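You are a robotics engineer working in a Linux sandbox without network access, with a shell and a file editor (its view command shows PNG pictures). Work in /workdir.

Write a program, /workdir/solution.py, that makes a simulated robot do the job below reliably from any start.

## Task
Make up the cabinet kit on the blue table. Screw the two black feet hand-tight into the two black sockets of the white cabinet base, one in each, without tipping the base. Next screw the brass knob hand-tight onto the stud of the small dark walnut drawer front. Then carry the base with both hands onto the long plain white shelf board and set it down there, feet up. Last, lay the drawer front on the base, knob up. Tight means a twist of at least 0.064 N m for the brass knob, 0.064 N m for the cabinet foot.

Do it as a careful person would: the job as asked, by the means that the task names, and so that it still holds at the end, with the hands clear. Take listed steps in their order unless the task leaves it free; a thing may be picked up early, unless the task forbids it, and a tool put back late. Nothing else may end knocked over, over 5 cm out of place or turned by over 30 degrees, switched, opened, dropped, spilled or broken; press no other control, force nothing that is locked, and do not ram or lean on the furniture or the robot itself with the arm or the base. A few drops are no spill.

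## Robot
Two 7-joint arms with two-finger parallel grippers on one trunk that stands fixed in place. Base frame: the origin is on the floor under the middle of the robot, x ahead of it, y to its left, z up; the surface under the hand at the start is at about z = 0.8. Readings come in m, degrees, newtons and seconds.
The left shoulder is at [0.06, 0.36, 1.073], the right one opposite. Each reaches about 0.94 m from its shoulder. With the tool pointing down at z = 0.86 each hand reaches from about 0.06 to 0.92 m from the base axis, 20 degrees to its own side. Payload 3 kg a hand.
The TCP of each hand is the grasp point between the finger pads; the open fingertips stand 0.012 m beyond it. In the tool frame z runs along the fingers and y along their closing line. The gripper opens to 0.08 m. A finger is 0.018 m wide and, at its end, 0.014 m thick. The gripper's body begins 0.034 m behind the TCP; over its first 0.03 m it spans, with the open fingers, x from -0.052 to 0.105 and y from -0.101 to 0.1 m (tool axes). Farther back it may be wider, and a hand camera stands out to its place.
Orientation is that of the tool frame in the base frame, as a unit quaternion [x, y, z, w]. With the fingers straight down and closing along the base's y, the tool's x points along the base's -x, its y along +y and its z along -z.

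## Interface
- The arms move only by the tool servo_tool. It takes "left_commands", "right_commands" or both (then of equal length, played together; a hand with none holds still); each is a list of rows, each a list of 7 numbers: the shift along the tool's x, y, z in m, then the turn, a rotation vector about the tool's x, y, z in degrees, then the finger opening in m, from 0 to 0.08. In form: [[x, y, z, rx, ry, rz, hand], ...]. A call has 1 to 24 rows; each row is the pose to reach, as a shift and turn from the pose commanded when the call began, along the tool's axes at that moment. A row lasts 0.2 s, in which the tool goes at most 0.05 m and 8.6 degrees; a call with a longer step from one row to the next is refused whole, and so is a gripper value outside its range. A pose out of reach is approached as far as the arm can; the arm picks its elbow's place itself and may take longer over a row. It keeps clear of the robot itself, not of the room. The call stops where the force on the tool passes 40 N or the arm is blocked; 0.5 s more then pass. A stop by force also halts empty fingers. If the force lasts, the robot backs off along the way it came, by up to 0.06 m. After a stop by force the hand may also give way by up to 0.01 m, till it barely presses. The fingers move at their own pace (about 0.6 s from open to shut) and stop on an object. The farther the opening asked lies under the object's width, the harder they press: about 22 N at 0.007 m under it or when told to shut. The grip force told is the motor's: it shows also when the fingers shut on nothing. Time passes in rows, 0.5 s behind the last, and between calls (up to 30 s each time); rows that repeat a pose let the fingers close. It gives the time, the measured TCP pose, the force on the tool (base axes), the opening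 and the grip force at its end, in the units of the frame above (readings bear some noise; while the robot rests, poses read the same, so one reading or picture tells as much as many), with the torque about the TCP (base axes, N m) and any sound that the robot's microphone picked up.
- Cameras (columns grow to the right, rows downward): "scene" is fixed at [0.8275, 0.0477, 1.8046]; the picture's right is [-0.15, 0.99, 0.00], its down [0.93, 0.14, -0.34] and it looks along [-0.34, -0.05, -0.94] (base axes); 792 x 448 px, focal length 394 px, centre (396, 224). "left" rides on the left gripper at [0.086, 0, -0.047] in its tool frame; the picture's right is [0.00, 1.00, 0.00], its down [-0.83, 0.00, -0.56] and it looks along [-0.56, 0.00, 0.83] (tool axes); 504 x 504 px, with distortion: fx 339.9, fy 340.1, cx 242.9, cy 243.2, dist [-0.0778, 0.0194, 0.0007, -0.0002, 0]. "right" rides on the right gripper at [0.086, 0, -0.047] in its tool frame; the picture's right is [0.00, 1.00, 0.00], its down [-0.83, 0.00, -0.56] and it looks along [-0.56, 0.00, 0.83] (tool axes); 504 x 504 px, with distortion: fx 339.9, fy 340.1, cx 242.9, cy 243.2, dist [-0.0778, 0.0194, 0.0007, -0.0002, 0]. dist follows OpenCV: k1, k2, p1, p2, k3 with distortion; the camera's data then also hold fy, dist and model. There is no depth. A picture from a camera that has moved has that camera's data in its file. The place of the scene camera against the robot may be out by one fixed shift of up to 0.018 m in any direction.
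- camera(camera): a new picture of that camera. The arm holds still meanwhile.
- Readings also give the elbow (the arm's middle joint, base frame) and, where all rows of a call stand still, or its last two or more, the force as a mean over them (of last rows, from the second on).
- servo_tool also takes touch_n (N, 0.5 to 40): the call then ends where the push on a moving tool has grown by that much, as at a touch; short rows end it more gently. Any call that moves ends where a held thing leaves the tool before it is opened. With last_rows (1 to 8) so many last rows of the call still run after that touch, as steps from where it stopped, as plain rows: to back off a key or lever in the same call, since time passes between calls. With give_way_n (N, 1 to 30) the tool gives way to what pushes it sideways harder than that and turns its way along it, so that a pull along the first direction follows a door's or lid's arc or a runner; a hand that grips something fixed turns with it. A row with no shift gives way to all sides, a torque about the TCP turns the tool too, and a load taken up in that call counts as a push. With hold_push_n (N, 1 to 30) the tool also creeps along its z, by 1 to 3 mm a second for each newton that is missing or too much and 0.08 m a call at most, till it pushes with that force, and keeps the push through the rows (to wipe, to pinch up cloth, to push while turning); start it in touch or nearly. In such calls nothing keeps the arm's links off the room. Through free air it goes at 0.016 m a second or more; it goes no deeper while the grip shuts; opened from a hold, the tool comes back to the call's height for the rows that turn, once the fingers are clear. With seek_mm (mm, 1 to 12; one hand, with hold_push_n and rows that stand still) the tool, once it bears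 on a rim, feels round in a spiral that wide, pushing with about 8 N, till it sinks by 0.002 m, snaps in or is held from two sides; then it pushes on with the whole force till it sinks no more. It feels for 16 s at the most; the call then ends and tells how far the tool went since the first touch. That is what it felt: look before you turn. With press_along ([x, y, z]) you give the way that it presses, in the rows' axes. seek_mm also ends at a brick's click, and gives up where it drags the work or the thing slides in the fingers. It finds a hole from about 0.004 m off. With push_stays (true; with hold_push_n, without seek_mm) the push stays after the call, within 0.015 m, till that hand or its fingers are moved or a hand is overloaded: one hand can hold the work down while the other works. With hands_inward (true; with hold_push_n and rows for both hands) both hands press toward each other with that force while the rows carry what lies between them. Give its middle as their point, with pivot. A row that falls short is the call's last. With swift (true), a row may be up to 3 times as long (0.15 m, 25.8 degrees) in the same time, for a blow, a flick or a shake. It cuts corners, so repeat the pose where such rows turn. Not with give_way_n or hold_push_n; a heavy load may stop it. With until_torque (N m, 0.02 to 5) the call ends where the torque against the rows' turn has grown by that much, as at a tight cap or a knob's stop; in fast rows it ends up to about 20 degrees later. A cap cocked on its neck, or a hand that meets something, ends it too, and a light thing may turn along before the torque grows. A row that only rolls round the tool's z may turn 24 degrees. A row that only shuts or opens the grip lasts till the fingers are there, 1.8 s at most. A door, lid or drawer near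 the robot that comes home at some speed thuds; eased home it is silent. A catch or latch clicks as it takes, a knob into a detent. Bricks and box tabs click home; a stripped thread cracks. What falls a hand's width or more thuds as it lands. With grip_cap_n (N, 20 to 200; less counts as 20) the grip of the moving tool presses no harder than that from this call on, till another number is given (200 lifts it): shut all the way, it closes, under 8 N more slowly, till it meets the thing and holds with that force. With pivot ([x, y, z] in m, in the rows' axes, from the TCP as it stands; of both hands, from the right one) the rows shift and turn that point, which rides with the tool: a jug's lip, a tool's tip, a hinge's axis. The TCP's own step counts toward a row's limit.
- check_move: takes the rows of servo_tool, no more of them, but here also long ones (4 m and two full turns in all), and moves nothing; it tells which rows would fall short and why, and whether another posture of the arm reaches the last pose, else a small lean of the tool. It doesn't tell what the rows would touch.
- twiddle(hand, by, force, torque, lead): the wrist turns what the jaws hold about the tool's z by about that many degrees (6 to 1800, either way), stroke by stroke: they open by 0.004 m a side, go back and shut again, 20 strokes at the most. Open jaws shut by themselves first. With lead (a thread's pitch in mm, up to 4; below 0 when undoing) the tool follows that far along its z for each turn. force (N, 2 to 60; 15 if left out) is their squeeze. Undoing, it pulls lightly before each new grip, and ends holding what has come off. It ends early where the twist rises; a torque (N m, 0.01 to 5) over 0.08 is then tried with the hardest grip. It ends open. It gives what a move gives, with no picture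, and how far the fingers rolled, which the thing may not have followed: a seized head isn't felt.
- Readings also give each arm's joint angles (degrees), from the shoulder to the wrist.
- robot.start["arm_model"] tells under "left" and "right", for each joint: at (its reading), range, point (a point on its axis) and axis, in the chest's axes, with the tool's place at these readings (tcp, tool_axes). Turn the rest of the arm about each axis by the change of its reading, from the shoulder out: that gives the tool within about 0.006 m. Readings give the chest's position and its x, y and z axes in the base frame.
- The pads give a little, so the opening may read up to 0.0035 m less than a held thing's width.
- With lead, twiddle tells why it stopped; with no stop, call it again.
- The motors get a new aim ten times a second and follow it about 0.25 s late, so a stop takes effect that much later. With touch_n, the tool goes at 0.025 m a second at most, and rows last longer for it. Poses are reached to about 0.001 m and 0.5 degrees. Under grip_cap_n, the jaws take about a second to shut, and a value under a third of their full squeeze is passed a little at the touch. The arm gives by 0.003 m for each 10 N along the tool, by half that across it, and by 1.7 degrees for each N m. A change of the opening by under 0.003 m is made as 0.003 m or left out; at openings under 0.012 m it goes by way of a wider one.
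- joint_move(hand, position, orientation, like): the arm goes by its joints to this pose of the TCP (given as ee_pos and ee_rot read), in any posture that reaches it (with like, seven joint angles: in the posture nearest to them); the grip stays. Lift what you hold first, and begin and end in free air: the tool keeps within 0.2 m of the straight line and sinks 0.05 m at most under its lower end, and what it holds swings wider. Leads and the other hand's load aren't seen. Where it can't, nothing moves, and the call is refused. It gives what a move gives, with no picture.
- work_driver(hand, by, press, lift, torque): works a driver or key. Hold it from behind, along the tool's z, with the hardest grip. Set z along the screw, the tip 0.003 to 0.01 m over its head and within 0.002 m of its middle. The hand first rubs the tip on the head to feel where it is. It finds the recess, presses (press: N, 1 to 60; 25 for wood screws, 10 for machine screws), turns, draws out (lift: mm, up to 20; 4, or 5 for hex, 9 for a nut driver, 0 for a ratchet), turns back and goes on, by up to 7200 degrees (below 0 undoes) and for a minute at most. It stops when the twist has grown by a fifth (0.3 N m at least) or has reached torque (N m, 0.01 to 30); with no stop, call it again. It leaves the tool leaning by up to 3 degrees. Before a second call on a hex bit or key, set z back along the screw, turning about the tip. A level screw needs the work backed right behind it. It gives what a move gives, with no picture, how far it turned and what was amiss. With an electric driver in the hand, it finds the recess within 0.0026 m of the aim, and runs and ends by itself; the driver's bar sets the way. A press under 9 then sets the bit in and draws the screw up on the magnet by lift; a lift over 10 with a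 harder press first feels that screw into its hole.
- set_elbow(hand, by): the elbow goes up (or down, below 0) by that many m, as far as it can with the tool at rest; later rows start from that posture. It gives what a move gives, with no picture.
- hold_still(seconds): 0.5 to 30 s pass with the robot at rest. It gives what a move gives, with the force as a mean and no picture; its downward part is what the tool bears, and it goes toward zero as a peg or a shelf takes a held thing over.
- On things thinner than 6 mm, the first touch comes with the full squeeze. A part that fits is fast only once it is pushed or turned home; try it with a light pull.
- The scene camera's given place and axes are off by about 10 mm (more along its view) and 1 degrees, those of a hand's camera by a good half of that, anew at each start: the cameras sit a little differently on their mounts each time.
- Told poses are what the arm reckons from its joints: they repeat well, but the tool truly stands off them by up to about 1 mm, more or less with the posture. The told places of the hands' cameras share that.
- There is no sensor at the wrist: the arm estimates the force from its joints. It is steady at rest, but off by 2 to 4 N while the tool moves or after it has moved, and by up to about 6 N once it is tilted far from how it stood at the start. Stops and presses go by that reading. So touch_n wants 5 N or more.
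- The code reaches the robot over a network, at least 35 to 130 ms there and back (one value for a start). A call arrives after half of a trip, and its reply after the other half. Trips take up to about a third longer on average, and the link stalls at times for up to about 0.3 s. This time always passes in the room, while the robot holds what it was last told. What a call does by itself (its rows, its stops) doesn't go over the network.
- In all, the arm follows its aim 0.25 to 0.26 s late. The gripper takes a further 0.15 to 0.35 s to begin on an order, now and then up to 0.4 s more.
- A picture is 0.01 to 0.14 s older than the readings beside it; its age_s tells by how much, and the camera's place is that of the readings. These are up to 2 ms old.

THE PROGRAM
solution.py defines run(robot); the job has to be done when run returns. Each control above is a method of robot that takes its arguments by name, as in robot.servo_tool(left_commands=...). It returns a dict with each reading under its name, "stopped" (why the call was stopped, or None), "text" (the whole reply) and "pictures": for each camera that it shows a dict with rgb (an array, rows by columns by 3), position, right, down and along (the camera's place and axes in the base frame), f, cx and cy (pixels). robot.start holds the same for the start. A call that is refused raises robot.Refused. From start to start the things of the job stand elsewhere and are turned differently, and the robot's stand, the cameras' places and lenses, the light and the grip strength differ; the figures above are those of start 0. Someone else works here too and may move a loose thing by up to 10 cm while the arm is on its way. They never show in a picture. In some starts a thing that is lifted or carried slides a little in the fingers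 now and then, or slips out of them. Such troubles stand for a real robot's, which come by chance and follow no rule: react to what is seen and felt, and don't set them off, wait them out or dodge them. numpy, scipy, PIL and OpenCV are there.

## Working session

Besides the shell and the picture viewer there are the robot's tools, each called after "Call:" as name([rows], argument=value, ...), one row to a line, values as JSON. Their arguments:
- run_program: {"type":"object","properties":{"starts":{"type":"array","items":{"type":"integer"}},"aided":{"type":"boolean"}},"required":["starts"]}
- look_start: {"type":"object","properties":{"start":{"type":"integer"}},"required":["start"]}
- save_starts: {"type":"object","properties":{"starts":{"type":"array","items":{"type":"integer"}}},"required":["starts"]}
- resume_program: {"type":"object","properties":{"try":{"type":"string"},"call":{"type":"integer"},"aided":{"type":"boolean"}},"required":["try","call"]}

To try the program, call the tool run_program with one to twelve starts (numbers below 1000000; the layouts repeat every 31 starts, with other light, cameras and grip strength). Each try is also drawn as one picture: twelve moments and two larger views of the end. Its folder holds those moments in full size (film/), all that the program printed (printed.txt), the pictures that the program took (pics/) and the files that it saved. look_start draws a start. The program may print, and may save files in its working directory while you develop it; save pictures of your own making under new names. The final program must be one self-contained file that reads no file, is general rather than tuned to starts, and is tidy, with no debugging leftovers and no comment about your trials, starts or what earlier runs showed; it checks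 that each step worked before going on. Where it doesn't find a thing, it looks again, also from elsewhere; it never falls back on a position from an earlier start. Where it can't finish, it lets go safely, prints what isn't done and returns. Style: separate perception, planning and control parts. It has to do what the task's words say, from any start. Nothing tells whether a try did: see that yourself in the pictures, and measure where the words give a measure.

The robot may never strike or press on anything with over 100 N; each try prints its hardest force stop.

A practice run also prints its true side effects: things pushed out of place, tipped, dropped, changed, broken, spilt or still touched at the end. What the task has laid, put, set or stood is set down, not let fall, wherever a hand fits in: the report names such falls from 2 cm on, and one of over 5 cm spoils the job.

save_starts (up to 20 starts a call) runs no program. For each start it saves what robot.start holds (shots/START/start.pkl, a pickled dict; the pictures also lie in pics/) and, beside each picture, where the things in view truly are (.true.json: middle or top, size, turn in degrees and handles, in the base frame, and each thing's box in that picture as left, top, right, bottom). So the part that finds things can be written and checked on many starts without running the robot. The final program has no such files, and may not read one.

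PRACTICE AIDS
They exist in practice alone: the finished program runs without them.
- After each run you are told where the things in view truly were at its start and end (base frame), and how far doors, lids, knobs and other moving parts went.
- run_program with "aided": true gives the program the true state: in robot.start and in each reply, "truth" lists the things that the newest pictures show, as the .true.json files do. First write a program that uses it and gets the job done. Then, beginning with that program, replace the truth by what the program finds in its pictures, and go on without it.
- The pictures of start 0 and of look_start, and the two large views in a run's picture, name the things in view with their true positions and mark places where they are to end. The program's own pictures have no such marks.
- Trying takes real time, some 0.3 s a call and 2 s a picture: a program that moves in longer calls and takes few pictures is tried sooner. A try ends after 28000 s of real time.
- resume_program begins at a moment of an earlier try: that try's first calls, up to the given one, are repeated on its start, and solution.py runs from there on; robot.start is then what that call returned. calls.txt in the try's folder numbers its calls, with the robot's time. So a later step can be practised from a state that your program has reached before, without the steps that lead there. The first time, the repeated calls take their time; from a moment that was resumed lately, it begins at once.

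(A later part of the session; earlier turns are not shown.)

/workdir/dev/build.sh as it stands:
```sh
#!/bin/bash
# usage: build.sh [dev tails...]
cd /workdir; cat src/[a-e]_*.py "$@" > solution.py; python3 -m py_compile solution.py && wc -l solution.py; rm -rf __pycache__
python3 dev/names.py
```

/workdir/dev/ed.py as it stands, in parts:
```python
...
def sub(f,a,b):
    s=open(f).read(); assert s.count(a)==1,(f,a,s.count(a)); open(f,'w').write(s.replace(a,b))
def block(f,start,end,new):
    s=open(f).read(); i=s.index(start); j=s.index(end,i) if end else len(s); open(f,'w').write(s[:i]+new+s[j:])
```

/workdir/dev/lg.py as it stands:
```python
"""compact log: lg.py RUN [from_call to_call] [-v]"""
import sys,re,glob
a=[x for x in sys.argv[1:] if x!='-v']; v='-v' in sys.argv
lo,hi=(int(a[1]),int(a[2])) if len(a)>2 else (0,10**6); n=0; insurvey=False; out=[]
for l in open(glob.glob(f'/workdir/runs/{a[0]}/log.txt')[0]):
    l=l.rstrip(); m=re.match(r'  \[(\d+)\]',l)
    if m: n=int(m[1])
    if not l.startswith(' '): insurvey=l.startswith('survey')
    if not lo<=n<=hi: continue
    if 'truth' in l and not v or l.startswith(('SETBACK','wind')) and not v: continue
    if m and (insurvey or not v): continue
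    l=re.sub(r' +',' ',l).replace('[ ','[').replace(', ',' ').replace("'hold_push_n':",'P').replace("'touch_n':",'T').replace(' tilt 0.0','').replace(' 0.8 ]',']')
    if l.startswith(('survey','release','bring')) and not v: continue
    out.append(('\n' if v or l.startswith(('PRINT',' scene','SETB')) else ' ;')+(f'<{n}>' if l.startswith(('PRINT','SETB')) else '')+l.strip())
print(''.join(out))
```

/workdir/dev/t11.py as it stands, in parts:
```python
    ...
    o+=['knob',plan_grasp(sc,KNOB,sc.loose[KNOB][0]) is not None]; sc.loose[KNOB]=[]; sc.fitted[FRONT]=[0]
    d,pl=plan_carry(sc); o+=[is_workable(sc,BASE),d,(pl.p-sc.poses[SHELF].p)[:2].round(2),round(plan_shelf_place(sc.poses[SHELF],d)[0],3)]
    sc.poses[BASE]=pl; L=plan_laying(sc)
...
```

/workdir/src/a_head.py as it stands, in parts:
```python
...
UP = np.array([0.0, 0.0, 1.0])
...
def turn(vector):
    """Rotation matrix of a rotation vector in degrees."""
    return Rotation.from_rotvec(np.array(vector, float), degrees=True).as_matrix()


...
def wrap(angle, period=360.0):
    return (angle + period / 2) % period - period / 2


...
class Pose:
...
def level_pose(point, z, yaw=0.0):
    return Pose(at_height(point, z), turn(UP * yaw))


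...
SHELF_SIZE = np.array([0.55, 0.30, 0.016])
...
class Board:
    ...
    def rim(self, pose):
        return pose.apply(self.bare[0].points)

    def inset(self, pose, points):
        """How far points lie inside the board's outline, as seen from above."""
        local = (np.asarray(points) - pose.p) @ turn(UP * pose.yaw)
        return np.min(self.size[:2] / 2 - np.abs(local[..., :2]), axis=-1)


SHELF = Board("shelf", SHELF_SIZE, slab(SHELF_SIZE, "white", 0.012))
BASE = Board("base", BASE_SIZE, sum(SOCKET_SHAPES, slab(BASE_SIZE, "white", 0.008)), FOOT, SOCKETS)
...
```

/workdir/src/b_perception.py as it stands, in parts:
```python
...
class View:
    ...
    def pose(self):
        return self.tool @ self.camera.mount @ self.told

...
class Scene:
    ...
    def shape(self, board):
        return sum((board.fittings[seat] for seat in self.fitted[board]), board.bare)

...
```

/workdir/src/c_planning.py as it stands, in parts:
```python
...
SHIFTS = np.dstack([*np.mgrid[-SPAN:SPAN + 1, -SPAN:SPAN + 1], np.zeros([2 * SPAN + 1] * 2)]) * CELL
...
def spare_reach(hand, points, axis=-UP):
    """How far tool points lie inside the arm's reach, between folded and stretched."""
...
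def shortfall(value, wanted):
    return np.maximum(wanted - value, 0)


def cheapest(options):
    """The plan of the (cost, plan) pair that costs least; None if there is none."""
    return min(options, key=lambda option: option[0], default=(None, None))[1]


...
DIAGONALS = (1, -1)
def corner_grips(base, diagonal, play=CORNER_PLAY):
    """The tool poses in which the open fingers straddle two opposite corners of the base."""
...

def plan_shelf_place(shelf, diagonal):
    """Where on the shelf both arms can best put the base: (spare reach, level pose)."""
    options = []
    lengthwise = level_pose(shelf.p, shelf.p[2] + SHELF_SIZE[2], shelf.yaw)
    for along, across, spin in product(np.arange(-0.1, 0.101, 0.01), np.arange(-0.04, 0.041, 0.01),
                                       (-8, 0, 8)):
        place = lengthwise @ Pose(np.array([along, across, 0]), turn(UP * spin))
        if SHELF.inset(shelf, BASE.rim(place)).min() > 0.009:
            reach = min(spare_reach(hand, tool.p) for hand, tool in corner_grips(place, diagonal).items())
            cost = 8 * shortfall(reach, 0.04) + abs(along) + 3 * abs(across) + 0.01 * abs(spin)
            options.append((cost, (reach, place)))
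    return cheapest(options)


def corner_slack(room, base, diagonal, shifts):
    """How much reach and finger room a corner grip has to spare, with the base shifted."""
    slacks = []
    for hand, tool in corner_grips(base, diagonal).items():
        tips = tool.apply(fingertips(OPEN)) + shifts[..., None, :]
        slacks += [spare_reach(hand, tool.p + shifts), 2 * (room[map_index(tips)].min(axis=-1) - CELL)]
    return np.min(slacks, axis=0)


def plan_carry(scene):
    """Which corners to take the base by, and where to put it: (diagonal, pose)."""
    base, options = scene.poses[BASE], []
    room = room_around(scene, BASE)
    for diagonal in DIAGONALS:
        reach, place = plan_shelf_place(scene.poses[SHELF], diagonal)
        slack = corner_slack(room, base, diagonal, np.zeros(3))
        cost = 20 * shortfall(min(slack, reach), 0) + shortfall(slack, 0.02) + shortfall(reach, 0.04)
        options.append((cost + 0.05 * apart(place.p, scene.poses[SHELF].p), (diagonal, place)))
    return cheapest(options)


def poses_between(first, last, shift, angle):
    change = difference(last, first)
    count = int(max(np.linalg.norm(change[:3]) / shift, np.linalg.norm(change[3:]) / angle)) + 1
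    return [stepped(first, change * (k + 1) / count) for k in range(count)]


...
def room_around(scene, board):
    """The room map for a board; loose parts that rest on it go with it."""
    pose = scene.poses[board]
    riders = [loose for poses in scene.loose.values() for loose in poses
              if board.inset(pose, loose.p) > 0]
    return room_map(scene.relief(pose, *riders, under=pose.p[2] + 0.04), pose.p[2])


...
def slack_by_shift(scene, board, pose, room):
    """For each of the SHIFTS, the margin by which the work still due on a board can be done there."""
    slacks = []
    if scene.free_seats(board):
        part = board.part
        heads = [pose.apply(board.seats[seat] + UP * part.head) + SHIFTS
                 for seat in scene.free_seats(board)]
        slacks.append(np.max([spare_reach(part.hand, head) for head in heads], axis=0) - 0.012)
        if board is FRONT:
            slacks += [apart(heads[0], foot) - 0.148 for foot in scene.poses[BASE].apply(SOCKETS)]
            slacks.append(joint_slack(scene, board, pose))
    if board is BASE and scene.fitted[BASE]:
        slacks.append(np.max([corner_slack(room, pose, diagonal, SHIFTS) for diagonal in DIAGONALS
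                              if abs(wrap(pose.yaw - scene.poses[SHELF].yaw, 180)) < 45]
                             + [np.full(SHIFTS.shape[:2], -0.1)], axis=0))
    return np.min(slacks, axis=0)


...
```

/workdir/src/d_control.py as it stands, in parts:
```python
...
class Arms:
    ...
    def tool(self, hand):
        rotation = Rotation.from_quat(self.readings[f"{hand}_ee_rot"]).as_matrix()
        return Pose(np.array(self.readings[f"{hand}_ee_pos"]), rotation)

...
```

```bash
cd /workdir/dev; rm -rf /tmp/src_035; cp -r ../src /tmp/src_035; cat > /tmp/e.py <<'EOF'
from ed import *
block(C, 'def plan_shelf_place(', 'def corner_slack(', '''@cache
def plan_shelf_places(shelf):
    """For the diagonals that suit the arms best: where they put the base, as near the middle as they can."""
    options = []
    lengthwise = level_pose(shelf.p, shelf.p[2] + SHELF_SIZE[2], shelf.yaw)
    for along, across, spin in product(np.arange(-0.1, 0.101, 0.01), np.arange(-0.04, 0.041, 0.01),
                                       (-8, 0, 8)):
        place = lengthwise @ Pose(np.array([along, across, 0]), turn(UP * spin))
        for diagonal in DIAGONALS if SHELF.inset(shelf, BASE.rim(place)).min() > 0.009 else []:
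            reach = min(spare_reach(hand, tool.p) for hand, tool in corner_grips(place, diagonal).items())
            cost = 8 * shortfall(reach, 0.025) + abs(along) + 3 * abs(across) + 0.01 * abs(spin)
            options.append((cost, diagonal, place))
    options.sort(key=lambda option: -option[0])
    return {diagonal: place for cost, diagonal, place in options if cost < options[-1][0] + 0.03}


''')
block(C, 'def plan_carry(', 'def poses_between(', '''def plan_carry(scene):
    """Which corners to take the base by, and where to put it: (diagonal, pose)."""
    base, room = scene.poses[BASE], room_around(scene, BASE)
    return cheapest((-corner_slack(room, base, diagonal, np.zeros(3)), (diagonal, place))
                    for diagonal, place in plan_shelf_places(scene.poses[SHELF]).items())


''')
sub(C, '''        slacks.append(np.max([corner_slack(room, pose, diagonal, SHIFTS) for diagonal in DIAGONALS
                              if abs(wrap(pose.yaw - scene.poses[SHELF].yaw, 180)) < 45]
                             + [np.full(SHIFTS.shape[:2], -0.1)], axis=0))
''', '''        shelf = scene.poses[SHELF]
        diagonals = plan_shelf_places(shelf) if abs(wrap(pose.yaw - shelf.yaw, 180)) < 45 else []
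        slacks.append(np.max([corner_slack(room, pose, diagonal, SHIFTS) for diagonal in diagonals]
                             + [np.full(SHIFTS.shape[:2], -0.1)], axis=0))
''')
EOF
cat ed.py; python3 - < /tmp/e.py; ../dev/build.sh dev/log.py; sed -i 's/round(plan_shelf_place(sc.poses\[SHELF\],d)\[0\],3)/round(min(spare_reach(h,t.p) for h,t in corner_grips(pl,d).items()),3),round(corner_slack(room_around(sc,BASE),sc.poses[BASE],d,np.zeros(3)),3)/' t11.py; python3 t11.py 2>&1 | sed 's/True/T/g' | cut -c1-200
```

```text
A='/workdir/src/a_head.py';B='/workdir/src/b_perception.py';C='/workdir/src/c_planning.py';D='/workdir/src/d_control.py';E='/workdir/src/e_job.py';LOGF='/workdir/dev/log.py'
def sub(f,a,b):
    s=open(f).read(); assert s.count(a)==1,(f,a,s.count(a)); open(f,'w').write(s.replace(a,b))
def block(f,start,end,new):
    s=open(f).read(); i=s.index(start); j=s.index(end,i) if end else len(s); open(f,'w').write(s[:i]+new+s[j:])
1921 solution.py
undefined set() unused {'__matmul__', '__post_init__', '__init__'} long []
0 W [T, T] [(1.9, 20), (2.0, 20)] turn 90 [-0.012  0.   ] T T knob T T 1 [0. 0.] 0.032 0.035 left 46 0.905 1.0
1 W [T, T] [(4.0, 12), (2.2, 20)] turn 96 [-0.048 -0.02 ] T T knob T T 1 [-0.   -0.03] 0.029 0.043 left 45 0.905 1.2
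2 W [T, T] [(6.5, 14), (2.4, 18)] turn 96 [-0.044 -0.024] T T drag 1.0 [-0.052  0.   ] ('left', 12, 45) T knob T T 1 [ 0. -0.] 0.075 0.032 left 46 0.901 1.0
3 W [T, T] [(2.4, 20), (2.4, 20)] turn 90 [-0.008  0.028] T T knob T T 1 [ 0. -0.] 0.058 0.061 left 39 0.901 1.1
4 W [T, T] [(1.4, 20), (1.7, 20)] turn 69 [-0.028  0.004] T T knob T T 1 [ 0.   -0.01] 0.025 0.043 left 41 0.905 1.0
5 W [T, T] [(2.3, 20), (2.3, 17)] turn 93 [-0.036  0.   ] T T drag 1.4 [-0.064  0.024] ('left', 12, 45) T knob T T 1 [ 0. -0.] 0.094 0.031 left 46 0.905 0.9
6 W [T, T] [(2.5, 18), (2.3, 20)] turn 99 [-0.032  0.016] T T drag 1.3 [-0.06   0.024] ('left', 12, 45) T knob T T 1 [ 0. -0.] 0.086 0.034 left 38 0.905 0.9
7 W [T, T] [(1.8, 20), (1.9, 20)] turn 90 [-0.012  0.   ] T T knob T T 1 [ 0.   -0.01] 0.025 0.049 left 42 0.905 0.9
8 W [T, T] [(2.6, 22), (2.1, 20)] turn 90 [-0.048 -0.012] T T knob T T 1 [ 0. -0.] 0.058 0.032 left 37 0.901 0.9
9 W [T, T] [(2.1, 20), (2.1, 20)] turn 90 [-0.036 -0.004] T T knob T T 1 [-0.   -0.09] 0.031 0.059 left 48 0.901 1.1
10 W [T, T] [(1.8, 20), (1.9, 20)] turn 90 [-0.012  0.   ] T T knob T T 1 [ 0.   -0.01] 0.025 0.049 left 42 0.901 0.8
11 W [T, T] [(2.1, 20), (2.0, 20)] turn 93 [-0.048 -0.016] T T drag 0.7 [-0.036  0.004] ('left', 12, 45) T knob T T 1 [ 0. -0.] 0.089 0.047 left 45 0.905 0.9
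12 W [T, T] [(2.9, 16), (2.7, 20)] turn 108 [-0.04 -0.04] T T drag 0.9 [-0.028  0.036] ('left', 12, 45) T knob T T 1 [ 0. -0.] 0.047 0.032 left 39 0.901 0.9
13 W [T, T] [(2.1, 18), (2.1, 20)] turn 93 [-0.032  0.   ] T T knob T T 1 [-0.   -0.03] 0.029 0.076 left 42 0.905 0.9
14 W [T, T] [(3.7, 12), (2.1, 20)] turn 90 [-0.052 -0.016] T T knob T T 1 [ 0.   -0.02] 0.026 0.03 left 39 0.905 1.2
15 W [T, T] [(2.0, 18), (2.4, 17)] turn 90 [-0.012  0.   ] T T knob T T 1 [ 0. -0.] 0.082 0.059 left 42 0.905 1.0
16 W [T, T] [(2.7, 16), (2.3, 18)] turn 102 [-0.04 -0.02] T T knob T T 1 [ 0. -0.] 0.073 0.058 left 43 0.905 1.0
17 W [T, T] [(2.1, 16), (1.9, 20)] turn 90 [-0.016  0.   ] T T knob T T 1 [ 0. -0.] 0.058 0.063 left 37 0.901 1.1
18 W [T, T] [(8.4, 11), (2.3, 20)] turn 93 [-0.056 -0.028] T T knob T T 1 [ 0. -0.] 0.047 0.032 left 37 0.901 1.1
19 W [T, T] [(1.9, 20), (1.9, 20)] turn 90 [-0.008  0.   ] T T knob T T 1 [ 0.   -0.06] 0.025 0.031 left 44 0.901 1.3
20 W [T, T] [(4.7, 13), (2.3, 20)] turn 93 [-0.056 -0.024] T T knob T T 1 [ 0. -0.] 0.047 0.032 left 37 0.901 1.0
21 W [T, T] [(2.6, 20), (2.4, 20)] turn 90 [-0.052  0.036] T T knob T T 1 [ 0. -0.] 0.047 0.032 left 38 0.901 1.0
22 W [T, T] [(2.3, 16), (2.0, 20)] turn 84 [-0.044 -0.02 ] T T knob T T 1 [ 0. -0.] 0.047 0.032 left 38 0.901 0.9
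23 W [T, T] [(2.2, 20), (2.0, 20)] turn 90 [-0.052 -0.016] T T knob T T 1 [ 0. -0.] 0.047 0.032 left 39 0.905 1.1
24 W [T, T] [(2.1, 20), (2.1, 18)] turn 84 [-0.048  0.028] T T knob T T 1 [ 0. -0.] 0.047 0.033 left 41 0.905 1.0
25 W [T, T] [(2.6, 20), (2.1, 20)] turn 84 [-0.06 -0.02] T T knob T T 1 [ 0. -0.] 0.054 0.036 left 40 0.901 1.0
26 W [T, T] [(3.7, 12), (2.1, 20)] turn 90 [-0.052 -0.016] T T drag 1.1 [-0.056  0.   ] ('left', 12, 45) T knob T T 1 [ 0.   -0.02] 0.026 0.03 left 38 0.905 1.4
27 W [T, T] [(3.7, 12), (2.1, 20)] turn 90 [-0.052 -0.016] T T knob T T 1 [ 0.   -0.02] 0.026 0.03 left 41 0.905 1.2
28 W [T, T] [(2.0, 20), (2.0, 20)] turn 90 [-0.024  0.   ] T T knob T T 1 [ 0.   -0.06] 0.025 0.046 left 43 0.905 1.2
29 W [T, T] [(2.2, 20), (2.4, 20)] turn 87 [-0.016  0.044] T T knob T T 1 [ 0. -0.] 0.058 0.054 left 41 0.901 1.1
30 W [T, T] [(4.0, 12), (2.1, 20)] turn 84 [-0.068 -0.024] T T knob T T 1 [0. 0.] 0.095 0.032 left 47 0.905 1.0
```

Call:
run_program(starts=[133,143,149,154,137,138,128], aided=true)

```text
start 133: the program ran to its end; ended at 396 s after 196 calls; force stops 0; side effects: none; picture: runs/036_start133/film.png
truly, at the start (base frame, m): upturned cabinet base middle [0.7, 0.0, 0.815], turned 180.0 degrees; walnut drawer front middle [0.79, 0.268, 0.809], turned -65.0 degrees; white cabinet shelf middle [0.309, -0.002, 0.808], turned 89.0 degrees; cabinet foot middle [0.63, -0.2, 0.839], turned 90.0 degrees; meter power button middle [0.62, 0.415, 0.836], slid to -0.0 (shut 0.0, open 0.003); brass knob middle [0.65, 0.2, 0.814], turned 90.0 degrees; moisture meter middle [0.591, 0.415, 0.814], turned 90.0 degrees; cabinet foot middle [0.78, -0.2, 0.839], turned 90.0 degrees; nail batten middle [0.34, 0.42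, 0.819], turned 92.0 degrees; cordless driver middle [0.53, 0.587, 0.83], turned 90.0 degrees; cordless driver battery middle [0.638, 0.57, 0.83], turned 90.0 degrees; driver trigger middle [0.52, 0.605, 0.83], slid to -0.0 (shut 0.0, open 0.008); rubber mallet middle [0.255, 0.61, 0.829], turned -90.0 degrees
truly, at the end (base frame, m): upturned cabinet base middle [0.31, 0.089, 0.831], turned 88.0 degrees; walnut drawer front middle [0.32, 0.082, 0.843], turned 172.0 degrees; white cabinet shelf middle [0.309, -0.002, 0.808], turned 89.0 degrees; meter power button middle [0.62, 0.415, 0.836], slid to -0.0 (shut 0.0, open 0.003); moisture meter middle [0.591, 0.415, 0.814], turned 90.0 degrees; nail batten middle [0.34, 0.42, 0.819], turned 92.0 degrees; cordless driver middle [0.53, 0.587, 0.83], turned 90.0 degrees; driver trigger middle [0.52, 0.605, 0.83], slid to -0.0 (shut 0.0, open 0.008); cordless driver battery middle [0.638, 0.57, 0.83], turned 90.0 degrees; cabinet foot middle [0.313, 0.178, 0.885], turned -164.0 degrees; fence lock lever middle [0.512, -0.715, 0.852], turned to -0.0 degrees (shut 0.0, open 70.0); rubber mallet middle [0.255, 0.61, 0.829], turned -90.0 degrees; driver chuck middle [0.475, 0.678, 0.83], turned to -0.0 degrees (shut 0.0, open 360.0); table fence middle [0.535, -0.711, 0.82], slid to 0.0 (shut 0.0, open 0.42); brass knob middle [0.32, 0.082, 0.867], turned -180.0 degrees
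truly, parts that move: meter power button slides from 0 (shut) to 3 (open) mm: -0 at the start, -0 to -0 on the way, -0 at the end; driver trigger slides from 0 (shut) to 8 (open) mm: -0 at the start, -0 to -0 on the way, -0 at the end; first nail slides from 0 (shut) to 20 (open) mm: 0 at the start, 0 to 0 on the way, 0 at the end; driver chuck turns from 0 (shut) to 360 (open) degrees: -0 at the start, -0 to -0 on the way, -0 at the end; third castor fork turns from 0 (shut) to 360 (open) degrees: 0 at the start, 0 to 0 on the way, 0 at the end; third castor wheel turns from 0 (shut) to 360 (open) degrees: -0 at the start, -0 to -0 on the way, -0 at the end; second castor fork turns from 0 (shut) to 360 (open) degrees: 0 at the start, 0 to 0 on the way, 0 at the end; fence lock lever turns from 0 (shut) to 70 (open) degrees: -0 at the start, -0 to -0 on the way, -0 at the end
The job is done.

start 143: the program ran to its end; ended at 402 s after 200 calls; force stops 0; side effects: none; picture: runs/036_start143/film.png
truly, at the start (base frame, m): upturned cabinet base middle [0.7, 0.0, 0.815], turned -180.0 degrees; walnut drawer front middle [0.789, 0.306, 0.809], turned -101.0 degrees; white cabinet shelf middle [0.35, 0.0, 0.808], turned 90.0 degrees; cabinet foot middle [0.63, -0.2, 0.839], turned 90.0 degrees; brass knob middle [0.65, 0.2, 0.814], turned 90.0 degrees; meter power button middle [0.62, 0.415, 0.836], slid to -0.0 (shut 0.0, open 0.003); moisture meter middle [0.591, 0.415, 0.814], turned 90.0 degrees; cabinet foot middle [0.78, -0.2, 0.839], turned 90.0 degrees; cordless driver middle [0.53, 0.587, 0.83], turned 90.0 degrees; cordless driver battery middle [0.638, 0.57, 0.83], turned 90.0 degrees; rubber mallet middle [0.255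, 0.61, 0.829], turned -90.0 degrees
truly, at the end (base frame, m): upturned cabinet base middle [0.35, -0.06, 0.831], turned 91.0 degrees; walnut drawer front middle [0.35, -0.06, 0.843], turned -180.0 degrees; white cabinet shelf middle [0.35, 0.0, 0.808], turned 90.0 degrees; meter power button middle [0.62, 0.415, 0.836], slid to -0.0 (shut 0.0, open 0.003); moisture meter middle [0.591, 0.415, 0.814], turned 90.0 degrees; nail batten middle [0.34, 0.42, 0.819], turned 92.0 degrees; cordless driver middle [0.53, 0.587, 0.83], turned 90.0 degrees; cordless driver battery middle [0.638, 0.57, 0.83], turned 90.0 degrees; fence lock lever middle [0.513, -0.715, 0.852], turned to -0.0 degrees (shut 0.0, open 70.0); rubber mallet middle [0.255, 0.61, 0.829], turned -90.0 degrees; cabinet foot middle [0.351, -0.15, 0.885], turned -80.0 degrees; table fence middle [0.535, -0.711, 0.82], slid to 0.0 (shut 0.0, open 0.42); cabinet foot middle [0.349, 0.03, 0.885], turned -162.0 degrees
truly, parts that move: meter power button slides from 0 (shut) to 3 (open) mm: -0 at the start, -0 to -0 on the way, -0 at the end; first nail slides from 0 (shut) to 20 (open) mm: 0 at the start, 0 to 0 on the way, 0 at the end; driver chuck turns from 0 (shut) to 360 (open) degrees: -0 at the start, -0 to -0 on the way, -0 at the end; third castor fork turns from 0 (shut) to 360 (open) degrees: 0 at the start, 0 to 0 on the way, 0 at the end; third castor wheel turns from 0 (shut) to 360 (open) degrees: -0 at the start, -0 to -0 on the way, -0 at the end; second castor fork turns from 0 (shut) to 360 (open) degrees: 0 at the start, 0 to 0 on the way, 0 at the end; fence lock lever turns from 0 (shut) to 70 (open) degrees: -0 at the start, -0 to -0 on the way, -0 at the end; table fence slides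 from 0 (shut) to 420 (open) mm: 0 at the start, 0 to 0 on the way, 0 at the end
The job is done.

start 149: the program ran to its end; ended at 385 s after 193 calls; force stops 0; side effects: none; picture: runs/036_start149/film.png
truly, at the start (base frame, m): upturned cabinet base middle [0.75, -0.05, 0.815], turned -180.0 degrees; walnut drawer front middle [0.789, 0.259, 0.809], turned 101.0 degrees; white cabinet shelf middle [0.387, -0.068, 0.808], turned 99.0 degrees; meter power button middle [0.67, 0.365, 0.836], slid to -0.0 (shut 0.0, open 0.003); brass knob middle [0.7, 0.15, 0.814], turned 90.0 degrees; moisture meter middle [0.641, 0.365, 0.814], turned 90.0 degrees; cabinet foot middle [0.68, -0.25, 0.839], turned 90.0 degrees; nail batten middle [0.39, 0.37, 0.819], turned 92.0 degrees; cordless driver battery middle [0.688, 0.52, 0.83], turned 90.0 degrees; cabinet foot middle [0.83, -0.25, 0.839], turned 90.0 degrees; rubber mallet middle [0.305, 0.56, 0.829], turned -90.0 degrees
truly, at the end (base frame, m): upturned cabinet base middle [0.388, -0.067, 0.831], turned 99.0 degrees; walnut drawer front middle [0.389, -0.067, 0.843], turned 9.0 degrees; white cabinet shelf middle [0.387, -0.068, 0.808], turned 99.0 degrees; first nail middle [0.392, 0.31, 0.854], slid to 0.0 (shut 0.0, open 0.02); nail batten middle [0.39, 0.37, 0.819], turned 92.0 degrees; cordless driver middle [0.58, 0.537, 0.83], turned 90.0 degrees; meter power button middle [0.67, 0.365, 0.836], slid to -0.0 (shut 0.0, open 0.003); moisture meter middle [0.641, 0.365, 0.814], turned 90.0 degrees; cordless driver battery middle [0.688, 0.52, 0.83], turned 90.0 degrees; cabinet foot middle [0.402, -0.156, 0.885], turned -82.0 degrees; table fence middle [0.585, -0.761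, 0.82], slid to 0.0 (shut 0.0, open 0.42); cabinet foot middle [0.374, 0.021, 0.885], turned -154.0 degrees; brass knob middle [0.389, -0.067, 0.866], turned -143.0 degrees
truly, parts that move: meter power button slides from 0 (shut) to 3 (open) mm: -0 at the start, -0 to -0 on the way, -0 at the end; first nail slides from 0 (shut) to 20 (open) mm: 0 at the start, 0 to 0 on the way, 0 at the end; second nail slides from 0 (shut) to 20 (open) mm: 0 at the start, 0 to 0 on the way, 0 at the end; third castor fork turns from 0 (shut) to 360 (open) degrees: 0 at the start, 0 to 0 on the way, 0 at the end; third castor wheel turns from 0 (shut) to 360 (open) degrees: -0 at the start, -0 to -0 on the way, -0 at the end; second castor fork turns from 0 (shut) to 360 (open) degrees: 0 at the start, 0 to 0 on the way, 0 at the end; second castor wheel turns from 0 (shut) to 360 (open) degrees: -0 at the start, -0 to -0 on the way, -0 at the end; table fence slides from 0 (shut) to 420 (open) mm: 0 at the start, 0 to 0 on the way, 0 at the end
The job is done.

start 154: the program ran to its end; ended at 405 s after 202 calls; force stops 0; side effects: none; picture: runs/036_start154/film.png
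truly, at the start (base frame, m): upturned cabinet base middle [0.75, 0.0, 0.815], turned 180.0 degrees; walnut drawer front middle [0.802, 0.317, 0.809], turned 111.0 degrees; white cabinet shelf middle [0.372, -0.127, 0.808], turned -83.0 degrees; first nail middle [0.392, 0.36, 0.854], slid to 0.0 (shut 0.0, open 0.02); cabinet foot middle [0.68, -0.2, 0.839], turned 90.0 degrees; brass knob middle [0.7, 0.2, 0.814], turned 90.0 degrees; nail batten middle [0.39, 0.42, 0.819], turned 92.0 degrees; cabinet foot middle [0.83, -0.2, 0.839], turned 90.0 degrees; meter power button middle [0.67, 0.415, 0.836], slid to -0.0 (shut 0.0, open 0.003); moisture meter middle [0.641, 0.415, 0.814], turned 90.0 degrees; rubber mallet middle [0.305, 0.61, 0.829], turned -90.0 degrees; cordless driver middle [0.58, 0.587, 0.83], turned 90.0 degrees
truly, at the end (base frame, m): upturned cabinet base middle [0.372, -0.128, 0.831], turned 97.0 degrees; walnut drawer front middle [0.372, -0.128, 0.843], turned 7.0 degrees; white cabinet shelf middle [0.372, -0.127, 0.808], turned -83.0 degrees; nail batten middle [0.39, 0.42, 0.819], turned 92.0 degrees; meter power button middle [0.67, 0.415, 0.836], slid to -0.0 (shut 0.0, open 0.003); moisture meter middle [0.641, 0.415, 0.814], turned 90.0 degrees; cordless driver middle [0.58, 0.587, 0.83], turned 90.0 degrees; cabinet foot middle [0.383, -0.217, 0.885], turned -79.0 degrees; rubber mallet middle [0.305, 0.61, 0.829], turned -90.0 degrees; fence lock lever middle [0.562, -0.715, 0.852], turned to -0.0 degrees (shut 0.0, open 70.0); table fence middle [0.585, -0.711, 0.82], slid to 0.0 (shut 0.0, open 0.42); brass knob middle [0.372, -0.128, 0.866], turned -152.0 degrees
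truly, parts that move: first nail slides from 0 (shut) to 20 (open) mm: 0 at the start, 0 to 0 on the way, 0 at the end; meter power button slides from 0 (shut) to 3 (open) mm: -0 at the start, -0 to -0 on the way, -0 at the end; third castor fork turns from 0 (shut) to 360 (open) degrees: 0 at the start, 0 to 0 on the way, 0 at the end; third castor wheel turns from 0 (shut) to 360 (open) degrees: -0 at the start, -0 to -0 on the way, -0 at the end; second castor fork turns from 0 (shut) to 360 (open) degrees: 0 at the start, 0 to 0 on the way, 0 at the end; second castor wheel turns from 0 (shut) to 360 (open) degrees: -0 at the start, -0 to -0 on the way, -0 at the end; fence lock lever turns from 0 (shut) to 70 (open) degrees: -0 at the start, -0 to -0 on the way, -0 at the end; table fence slides from 0 (shut) to 420 (open) mm: 0 at the start, 0 to 0 on the way, 0 at the end
The job is done.

start 137: the program ran to its end; ended at 395 s after 193 calls; force stops 0; side effects: none; picture: runs/036_start137/film.png
truly, at the start (base frame, m): upturned cabinet base middle [0.7, -0.05, 0.815], turned 180.0 degrees; walnut drawer front middle [0.789, 0.193, 0.809], turned 138.0 degrees; white cabinet shelf middle [0.337, -0.045, 0.808], turned 85.0 degrees; cabinet foot middle [0.63, -0.25, 0.839], turned 90.0 degrees; meter power button middle [0.62, 0.365, 0.836], slid to -0.0 (shut 0.0, open 0.003); brass knob middle [0.65, 0.15, 0.814], turned 90.0 degrees; moisture meter middle [0.591, 0.365, 0.814], turned 90.0 degrees; nail batten middle [0.34, 0.37, 0.819], turned 92.0 degrees; cabinet foot middle [0.78, -0.25, 0.839], turned 90.0 degrees; cordless driver middle [0.53, 0.537, 0.83], turned 90.0 degrees; cordless driver battery middle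 [0.638, 0.52, 0.83], turned 90.0 degrees; rubber mallet middle [0.255, 0.56, 0.829], turned -90.0 degrees
truly, at the end (base frame, m): upturned cabinet base middle [0.336, -0.075, 0.831], turned 85.0 degrees; walnut drawer front middle [0.337, -0.077, 0.843], turned 175.0 degrees; white cabinet shelf middle [0.337, -0.045, 0.808], turned 85.0 degrees; meter power button middle [0.62, 0.365, 0.836], slid to -0.0 (shut 0.0, open 0.003); cordless driver middle [0.53, 0.537, 0.83], turned 90.0 degrees; moisture meter middle [0.591, 0.365, 0.814], turned 90.0 degrees; nail batten middle [0.34, 0.37, 0.819], turned 92.0 degrees; cordless driver battery middle [0.638, 0.52, 0.83], turned 90.0 degrees; rubber mallet middle [0.255, 0.56, 0.829], turned -90.0 degrees; cabinet foot middle [0.328, -0.165, 0.885], turned -82.0 degrees; fence lock lever middle [0.512, -0.765, 0.852], turned to -0.0 degrees (shut 0.0, open 70.0); table fence middle [0.535, -0.761, 0.82], slid to 0.0 (shut 0.0, open 0.42); brass knob middle [0.337, -0.077, 0.866], turned 114.0 degrees
truly, parts that move: meter power button slides from 0 (shut) to 3 (open) mm: -0 at the start, -0 to -0 on the way, -0 at the end; first nail slides from 0 (shut) to 20 (open) mm: 0 at the start, 0 to 0 on the way, 0 at the end; third castor fork turns from 0 (shut) to 360 (open) degrees: 0 at the start, 0 to 0 on the way, 0 at the end; third castor wheel turns from 0 (shut) to 360 (open) degrees: -0 at the start, -0 to -0 on the way, -0 at the end; second castor fork turns from 0 (shut) to 360 (open) degrees: 0 at the start, 0 to 0 on the way, 0 at the end; second castor wheel turns from 0 (shut) to 360 (open) degrees: -0 at the start, -0 to -0 on the way, -0 at the end; fence lock lever turns from 0 (shut) to 70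 (open) degrees: -0 at the start, -0 to -0 on the way, -0 at the end; table fence slides from 0 (shut) to 420 (open) mm: 0 at the start, 0 to 0 on the way, 0 at the end
The job is done.

start 138: the program ran to its end; ended at 501 s after 276 calls; force stops 2, the hardest at 40 N; side effects: none; picture: runs/036_start138/film.png
truly, at the start (base frame, m): upturned cabinet base middle [0.75, 0.0, 0.815], turned 180.0 degrees; walnut drawer front middle [0.792, 0.281, 0.809], turned -175.0 degrees; white cabinet shelf middle [0.4, 0.0, 0.808], turned 90.0 degrees; brass knob middle [0.7, 0.2, 0.814], turned 90.0 degrees; cabinet foot middle [0.68, -0.2, 0.839], turned 90.0 degrees; meter power button middle [0.67, 0.415, 0.836], slid to -0.0 (shut 0.0, open 0.003); moisture meter middle [0.641, 0.415, 0.814], turned 90.0 degrees; cabinet foot middle [0.83, -0.2, 0.839], turned 90.0 degrees; nail batten middle [0.39, 0.42, 0.819], turned 92.0 degrees; cordless driver battery middle [0.688, 0.57, 0.83], turned 90.0 degrees; cordless driver middle [0.58, 0.587, 0.83], turned 90.0 degrees
truly, at the end (base frame, m): upturned cabinet base middle [0.4, 0.018, 0.831], turned 90.0 degrees; walnut drawer front middle [0.4, 0.016, 0.843], turned -180.0 degrees; white cabinet shelf middle [0.4, 0.0, 0.808], turned 90.0 degrees; first nail middle [0.392, 0.36, 0.854], slid to 0.0 (shut 0.0, open 0.02); nail batten middle [0.39, 0.42, 0.819], turned 92.0 degrees; meter power button middle [0.67, 0.415, 0.836], slid to -0.0 (shut 0.0, open 0.003); moisture meter middle [0.641, 0.415, 0.814], turned 90.0 degrees; cordless driver middle [0.58, 0.587, 0.83], turned 90.0 degrees; driver trigger middle [0.57, 0.605, 0.83], slid to -0.0 (shut 0.0, open 0.008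); rubber mallet middle [0.305, 0.61, 0.829], turned -90.0 degrees; cordless driver battery middle [0.688, 0.57, 0.83], turned 90.0 degrees; cabinet foot middle [0.401, 0.108, 0.885], turned -164.0 degrees; fence lock lever middle [0.562, -0.715, 0.852], turned to -0.0 degrees (shut 0.0, open 70.0); driver chuck middle [0.525, 0.678, 0.83], turned to -0.0 degrees (shut 0.0, open 360.0); table fence middle [0.585, -0.711, 0.82], slid to 0.0 (shut 0.0, open 0.42); cabinet foot middle [0.399, -0.072, 0.885], turned -91.0 degrees
truly, parts that move: meter power button slides from 0 (shut) to 3 (open) mm: -0 at the start, -0 to -0 on the way, -0 at the end; first nail slides from 0 (shut) to 20 (open) mm: 0 at the start, 0 to 0 on the way, 0 at the end; third castor fork turns from 0 (shut) to 360 (open) degrees: 0 at the start, 0 to 0 on the way, 0 at the end; third castor wheel turns from 0 (shut) to 360 (open) degrees: -0 at the start, -0 to -0 on the way, -0 at the end; table fence slides from 0 (shut) to 420 (open) mm: 0 at the start, 0 to 0 on the way, 0 at the end; driver direction slider slides from 0 (shut) to 20 (open) mm: 10 at the start, 10 to 10 on the way, 10 at the end; driver trigger slides from 0 (shut) to 8 (open) mm: -0 at the start, -0 to -0 on the way, -0 at the end; fence lock lever turns from 0 (shut) to 70 (open) degrees: -0 at the start, -0 to -0 on the way, -0 at the end
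Setback: stopped in row 7 (left hand): the force on the tool passed its limit at 40 N (the readings are from after the s
Setback: stopped in row 1 (left hand): the force on the tool passed its limit at 40 N (the readings are from after the s
The job is done.

start 128: the program ran to its end; ended at 391 s after 195 calls; force stops 0; side effects: none; picture: runs/036_start128/film.png
truly, at the start (base frame, m): upturned cabinet base middle [0.719, -0.054, 0.815], turned 160.0 degrees; walnut drawer front middle [0.814, 0.229, 0.809], turned 65.0 degrees; white cabinet shelf middle [0.35, -0.05, 0.808], turned 90.0 degrees; cabinet foot middle [0.63, -0.25, 0.839], turned 90.0 degrees; meter power button middle [0.62, 0.365, 0.836], slid to -0.0 (shut 0.0, open 0.003); brass knob middle [0.65, 0.15, 0.814], turned 90.0 degrees; moisture meter middle [0.591, 0.365, 0.814], turned 90.0 degrees; nail batten middle [0.34, 0.37, 0.819], turned 92.0 degrees; cabinet foot middle [0.78, -0.25, 0.839], turned 90.0 degrees; driver direction slider middle [0.511, 0.516, 0.853], slid to 0.01 (shut 0.0, open 0.02); cordless driver middle [0.53, 0.537, 0.83], turned 90.0 degrees; cordless driver battery middle [0.638, 0.52, 0.83], turned 90.0 degrees; driver trigger middle [0.52, 0.555, 0.83], slid to -0.0 (shut 0.0, open 0.008); rubber mallet middle [0.255, 0.56, 0.829], turned -90.0 degrees
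truly, at the end (base frame, m): upturned cabinet base middle [0.35, -0.06, 0.831], turned 91.0 degrees; walnut drawer front middle [0.351, -0.06, 0.843], turned 0.0 degrees; white cabinet shelf middle [0.35, -0.05, 0.808], turned 90.0 degrees; driver direction slider middle [0.511, 0.516, 0.853], slid to 0.01 (shut 0.0, open 0.02); meter power button middle [0.62, 0.365, 0.836], slid to -0.0 (shut 0.0, open 0.003); cordless driver middle [0.53, 0.537, 0.83], turned 90.0 degrees; moisture meter middle [0.591, 0.365, 0.814], turned 90.0 degrees; driver trigger middle [0.52, 0.555, 0.83], slid to -0.0 (shut 0.0, open 0.008); nail batten middle [0.34, 0.37, 0.819], turned 92.0 degrees; cordless driver battery middle [0.638, 0.52, 0.83], turned 90.0 degrees; driver chuck middle [0.475, 0.628, 0.83], turned to -0.0 degrees (shut 0.0, open 360.0); rubber mallet middle [0.255, 0.56, 0.829], turned -90.0 degrees; cabinet foot middle [0.351, -0.15, 0.885], turned -83.0 degrees; fence lock lever middle [0.513, -0.765, 0.852], turned to -0.0 degrees (shut 0.0, open 70.0); table fence middle [0.535, -0.761, 0.82], slid to 0.0 (shut 0.0, open 0.42); cabinet foot middle [0.349, 0.03, 0.885], turned -140.0 degrees
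truly, parts that move: meter power button slides from 0 (shut) to 3 (open) mm: -0 at the start, -0 to -0 on the way, -0 at the end; driver direction slider slides from 0 (shut) to 20 (open) mm: 10 at the start, 10 to 10 on the way, 10 at the end; driver trigger slides from 0 (shut) to 8 (open) mm: -0 at the start, -0 to -0 on the way, -0 at the end; first nail slides from 0 (shut) to 20 (open) mm: 0 at the start, 0 to 0 on the way, 0 at the end; driver chuck turns from 0 (shut) to 360 (open) degrees: -0 at the start, -0 to -0 on the way, -0 at the end; third castor fork turns from 0 (shut) to 360 (open) degrees: 0 at the start, 0 to 0 on the way, 0 at the end; printer power button slides from 0 (shut) to 3 (open) mm: -0 at the start, -0 to -0 on the way, -0 at the end; third castor wheel turns from 0 (shut) to 360 (open) degrees: -0 at the start, -0 to -0 on the way, -0 at the end
The job is done.
```

```bash
cd /workdir/dev; python3 st.py 036; for f in ../runs/03[56]*/log.txt; do echo $(echo $f | cut -d/ -f3) $(grep -h "rel \[" $f | tr -d ' ' | sed 's/rel//' | tr '\n' ' '); done
```

```text
036_start128 t4.5 -0 0! SWING -9 5! t4.4 0 0 6! t3.2 3 0 3 CARRY LAY_F t-0.3 | min foot 0.57 like 0.86  
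036_start133 t4.6 -0 1! SWING -5 5 t5.1 -0 1! t2.9 3 0 1 4 CARRY LAY_F t10.7 | min foot 0.59 base 0.74 like 0.87  
036_start137 t4.6 0 0 3! SWING -4 5 t4.7 0 0! t3.0 2 0 4 CARRY LAY_F t-0.6 | min foot 0.58 base 0.71 like 0.86  
036_start138 held[2.6,1.1,-0.0]/1.8 held[-2.4,-0.4,0.1]/1.5 t4.2 -0 1! SWING -3 6! held[1.4,-0.5,-0.0]/1.3 t4.5 0 -0 6 DRAG t-0.0 t3.6 <141 Setback: stopped in row 7 (left hand): the force on the tool passed its limit at 40 N (the read> <157 Setback: stopped in row 1 (left hand): the force on the tool passed its limit at 40 N (the read> IS_AT 0 True -0 -0 0 -0 0 -0 0 0 -0 0 0 -0 0 6 CARRY LAY_F t0.6 | min foot 0.57 base 0.73 like 0.83  
036_start143 t5.2 1 0 5! SWING -7 6 t4.5 1 0 7 t3.2 2 -0 3 CARRY LAY_F t0.6 | min foot 0.61 like 0.87  
036_start149 t4.6 -0 0! SWING -11 6 t4.4 0 -0 6 t3.3 2 0 4 CARRY LAY_F t0.1 | min foot 0.59 like 0.86 tilt 1
036_start154 t5.9 IS_AT -1 True 0 1! SWING -6 6 t4.5 -0 0 7 held[-0.5,0.3,0.0]/1.9 t3.3 6 0 2 7 CARRY LAY_F t-0.6 | min foot 0.56 like 0.83 tilt 1
035_start104 [253,85] [253,14] [184,253] [281] [254,184]
035_start107 [258,90] [258,357] [167,258] [245]
035_start111 [254,85] [253,358] [169,253] [163]
035_start116 [253,86] [253,0] [170,252] [232]
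035_start117 [247,79] [247,0] [170,247] [21]
035_start118 [253,90] [253,18] [189,253] [159]
035_start119 [253,83] [254,357] [166,254] [185]
035_start120 [254,86] [254,0] [170,253] [73]
035_start121 [253,82] [253,9] [179,252] [188]
035_start122 [252,88] [252,6] [172,252] [164]
036_start128 [231,70] [231,5] [174,230] [135]
036_start133 [253,90] [253,8] [177,253] [358]
036_start137 [252,87] [251,359] [167,251] [61]
036_start138 [254,90] [254,9] [181,254] [245]
036_start143 [253,84] [253,2] [171,253] [338]
036_start149 [253,90] [253,10] [181,253] [152]
036_start154 [254,90] [254,6] [176,254] [160]
```

```bash
cd /workdir/dev; python3 lg.py 036_start138 138 160 -v | grep -v -E "^(again|turned|wind|.*shot |<)" | cut -c1-150; echo; python3 lg.py 036_start133 -v | grep -A40 "^lay_front" | cut -c1-200
```

```text
[138] t 275.1 17 l [0.7941 0.3029 0.8395] roll 145/146 lean 0.4 F [1.2 1.8 1.3] Tz 0.19 w 0.0546
[139] t 277.0 1 l [0.7941 0.3031 0.8396] roll 145/146 lean 0.4 F [0.9 1.6 3.7] Tz 0.19 w 0.0307
truth front [0.795 0.303 0.809] -175.0 0
truth knob [0.795 0.303 0.833] 101.0 0
[140] t 280.1 13 {P 5} l [0.795 0.3031 0.8393] roll 53/62 lean 0.3 F [0.2 1.6 4.2] Tz 0.11 w 0.0307
truth front [0.795 0.303 0.809] -176.0 0
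truth knob [0.795 0.303 0.833] 65.0 0
[141] t 282.0 13 {P 5} l [0.7949 0.3025 0.8379] roll 16/27 lean 0.4 F [-0.1 -0.4 0.1] Tz 0.14 w 0.0315 stopped in row 7 (left hand): the force on the 
let_go
release
[142] t 283.1 1 l [0.7951 0.3027 0.8386] roll 16/27 lean 0.3 F [-0.3 0.6 -0.4] Tz 0.13 w 0.0546
[143] t 284.3 3 l [0.7955 0.3024 0.8934] roll 16/26 lean 0.4 F [0.2 1.4 -0.9] Tz 0.1 w 0.0546
survey
scene [] 5.5 s | shelf [0.4001 -0.001] 90.0 | base [0.7252 -0.0161] 92.7 | drawer front [0.7942 0.3021] 4.2 | knob [0.795 0.3024 0.818 ] tilt 0 like 0
fit_part drawer front
take left knob
[153] t 305.4 24 l [0.7743 0.291 1.0016] roll 114/121 lean 3.6 F [0.8 1.9 -0.2] Tz 0.06 w 0.0546 r [0.4999 -0.4396 1.079] roll -35/-39 lean 0.4 F [-0.
[154] t 307.3 7 l [0.7956 0.3017 0.8947] roll 145/149 lean 0.2 F [0.0 1.1 0.2] Tz 0.13 w 0.0546 r [0.4996 -0.4397 1.0797] roll -35/-39 lean 0.4 F [-0.
[156] t 310.4 12 {T 10} l [0.7944 0.3025 0.838] roll 145/150 lean 0.3 F [1.2 0.5 -0.8] Tz 0.08 w 0.0546
truth front [0.797 0.296 0.813] -171.0 5
truth knob [0.796 0.298 0.837] 62.0 5
[157] t 312.1 1 l [0.7958 0.302 0.8384] roll 145/150 lean 0.4 F [0.1 0.9 -0.1] Tz 0.11 w 0.0315 stopped in row 1 (left hand): the force on the tool pa
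let_go
release
truth front [0.795 0.295 0.809] -172.0 0
truth knob [0.795 0.295 0.833] 62.0 0
[158] t 313.2 1 l [0.7955 0.3016 0.8385] roll 145/150 lean 0.3 F [1.8 0.2 -0.6] Tz 0.05 w 0.0554
[159] t 314.6 3 l [0.7956 0.3016 0.8941] roll 145/150 lean 0.2 F [0.6 1.4 -0.3] Tz -0.01 w 0.0554
survey

lay_front
take left knob
[177] t 353.4 24 l [0.7916 0.2649 0.9321] roll 105/85 lean 0.2 F [-0.2 -0.2 -0.5] Tz 0.1 w 0.0548 r [0.5001 -0.4391 1.0796] roll -35/-43 lean 0.4 F [0.0 -1.9 0.3] Tz 0.12 w 0.0796
[178] t 354.2 1 l [0.7914 0.265 0.8946] roll 105/84 lean 0.3 F [0.7 -0.4 -1.6] Tz 0.01 w 0.0548 r [0.4999 -0.4401 1.0805] roll -35/-43 lean 0.4 F [-0.5 -0.3 1.8] Tz 0.17 w 0.0796
[179] shot 58 left
again knob 0.98 dz -1.9 err [0.4 1.6] 0.3
[180] t 357.3 12 {T 10} l [0.791 0.2669 0.8376] roll 105/84 lean 0.2 F [-0.3 0.7 2.6] Tz 0.07 w 0.0548
truth knob [0.79 0.266 0.832] -71.0 0
truth front [0.79 0.266 0.809] -74.0 0
[181] t 359.0 1 l [0.791 0.2673 0.8376] roll 104/84 lean 0.2 F [-0.8 0.4 2.4] Tz 0.07 w 0.0308
set_down
bring -2.7281821146439285
truth knob [0.531 0.157 0.847] -101.0 0
truth front [0.531 0.157 0.824] -109.0 0
[182] t 364.6 24 l [0.521 0.1532 0.8643] roll 92/66 lean 0.1 F [-0.5 1.1 -2.9] Tz 0.04 w 0.0304
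truth base [0.31 0.089 0.831] 88.0 0
truth knob [0.32 0.081 0.889] -180.0 3
truth foot [0.313 0.179 0.885] -164.0 0
truth foot [0.307 -0.001 0.885] -89.0 0
truth front [0.321 0.08 0.865] 172.0 3
[183] t 368.7 18 l [0.3136 0.0902 0.9054] roll 35/59 lean 0.2 F [2.5 1.4 -3.5] Tz 0.12 w 0.0304
truth knob [0.32 0.082 0.867] -180.0 0
truth foot [0.313 0.178 0.885] -164.0 0
truth front [0.32 0.082 0.843] 172.0 0
[184] t 372.0 21 {T 6} l [0.3137 0.0908 0.8837] roll 35/57 lean 0.2 F [0.1 1.1 -4.1] Tz 0.11 w 0.0304 TOUCH
touch 10.7
release
[185] t 373.2 1 l [0.3138 0.0907 0.8837] roll 35/57 lean 0.2 F [0.6 0.9 -0.8] Tz 0.18 w 0.0554
[186] t 374.4 3 l [0.3135 0.0908 0.9386] roll 35/61 lean 0.3 F [-1.2 -0.3 -1.4] Tz 0.01 w 0.0554
survey
scene [] 7.2 s | shelf [0.3089 -0.002] 88.7 | base [0.3101 0.0891 0.816 ] -92.1 | drawer front [0.32 0.0832 0.834 ] 172.0
<196>PRINT The job is done.
```

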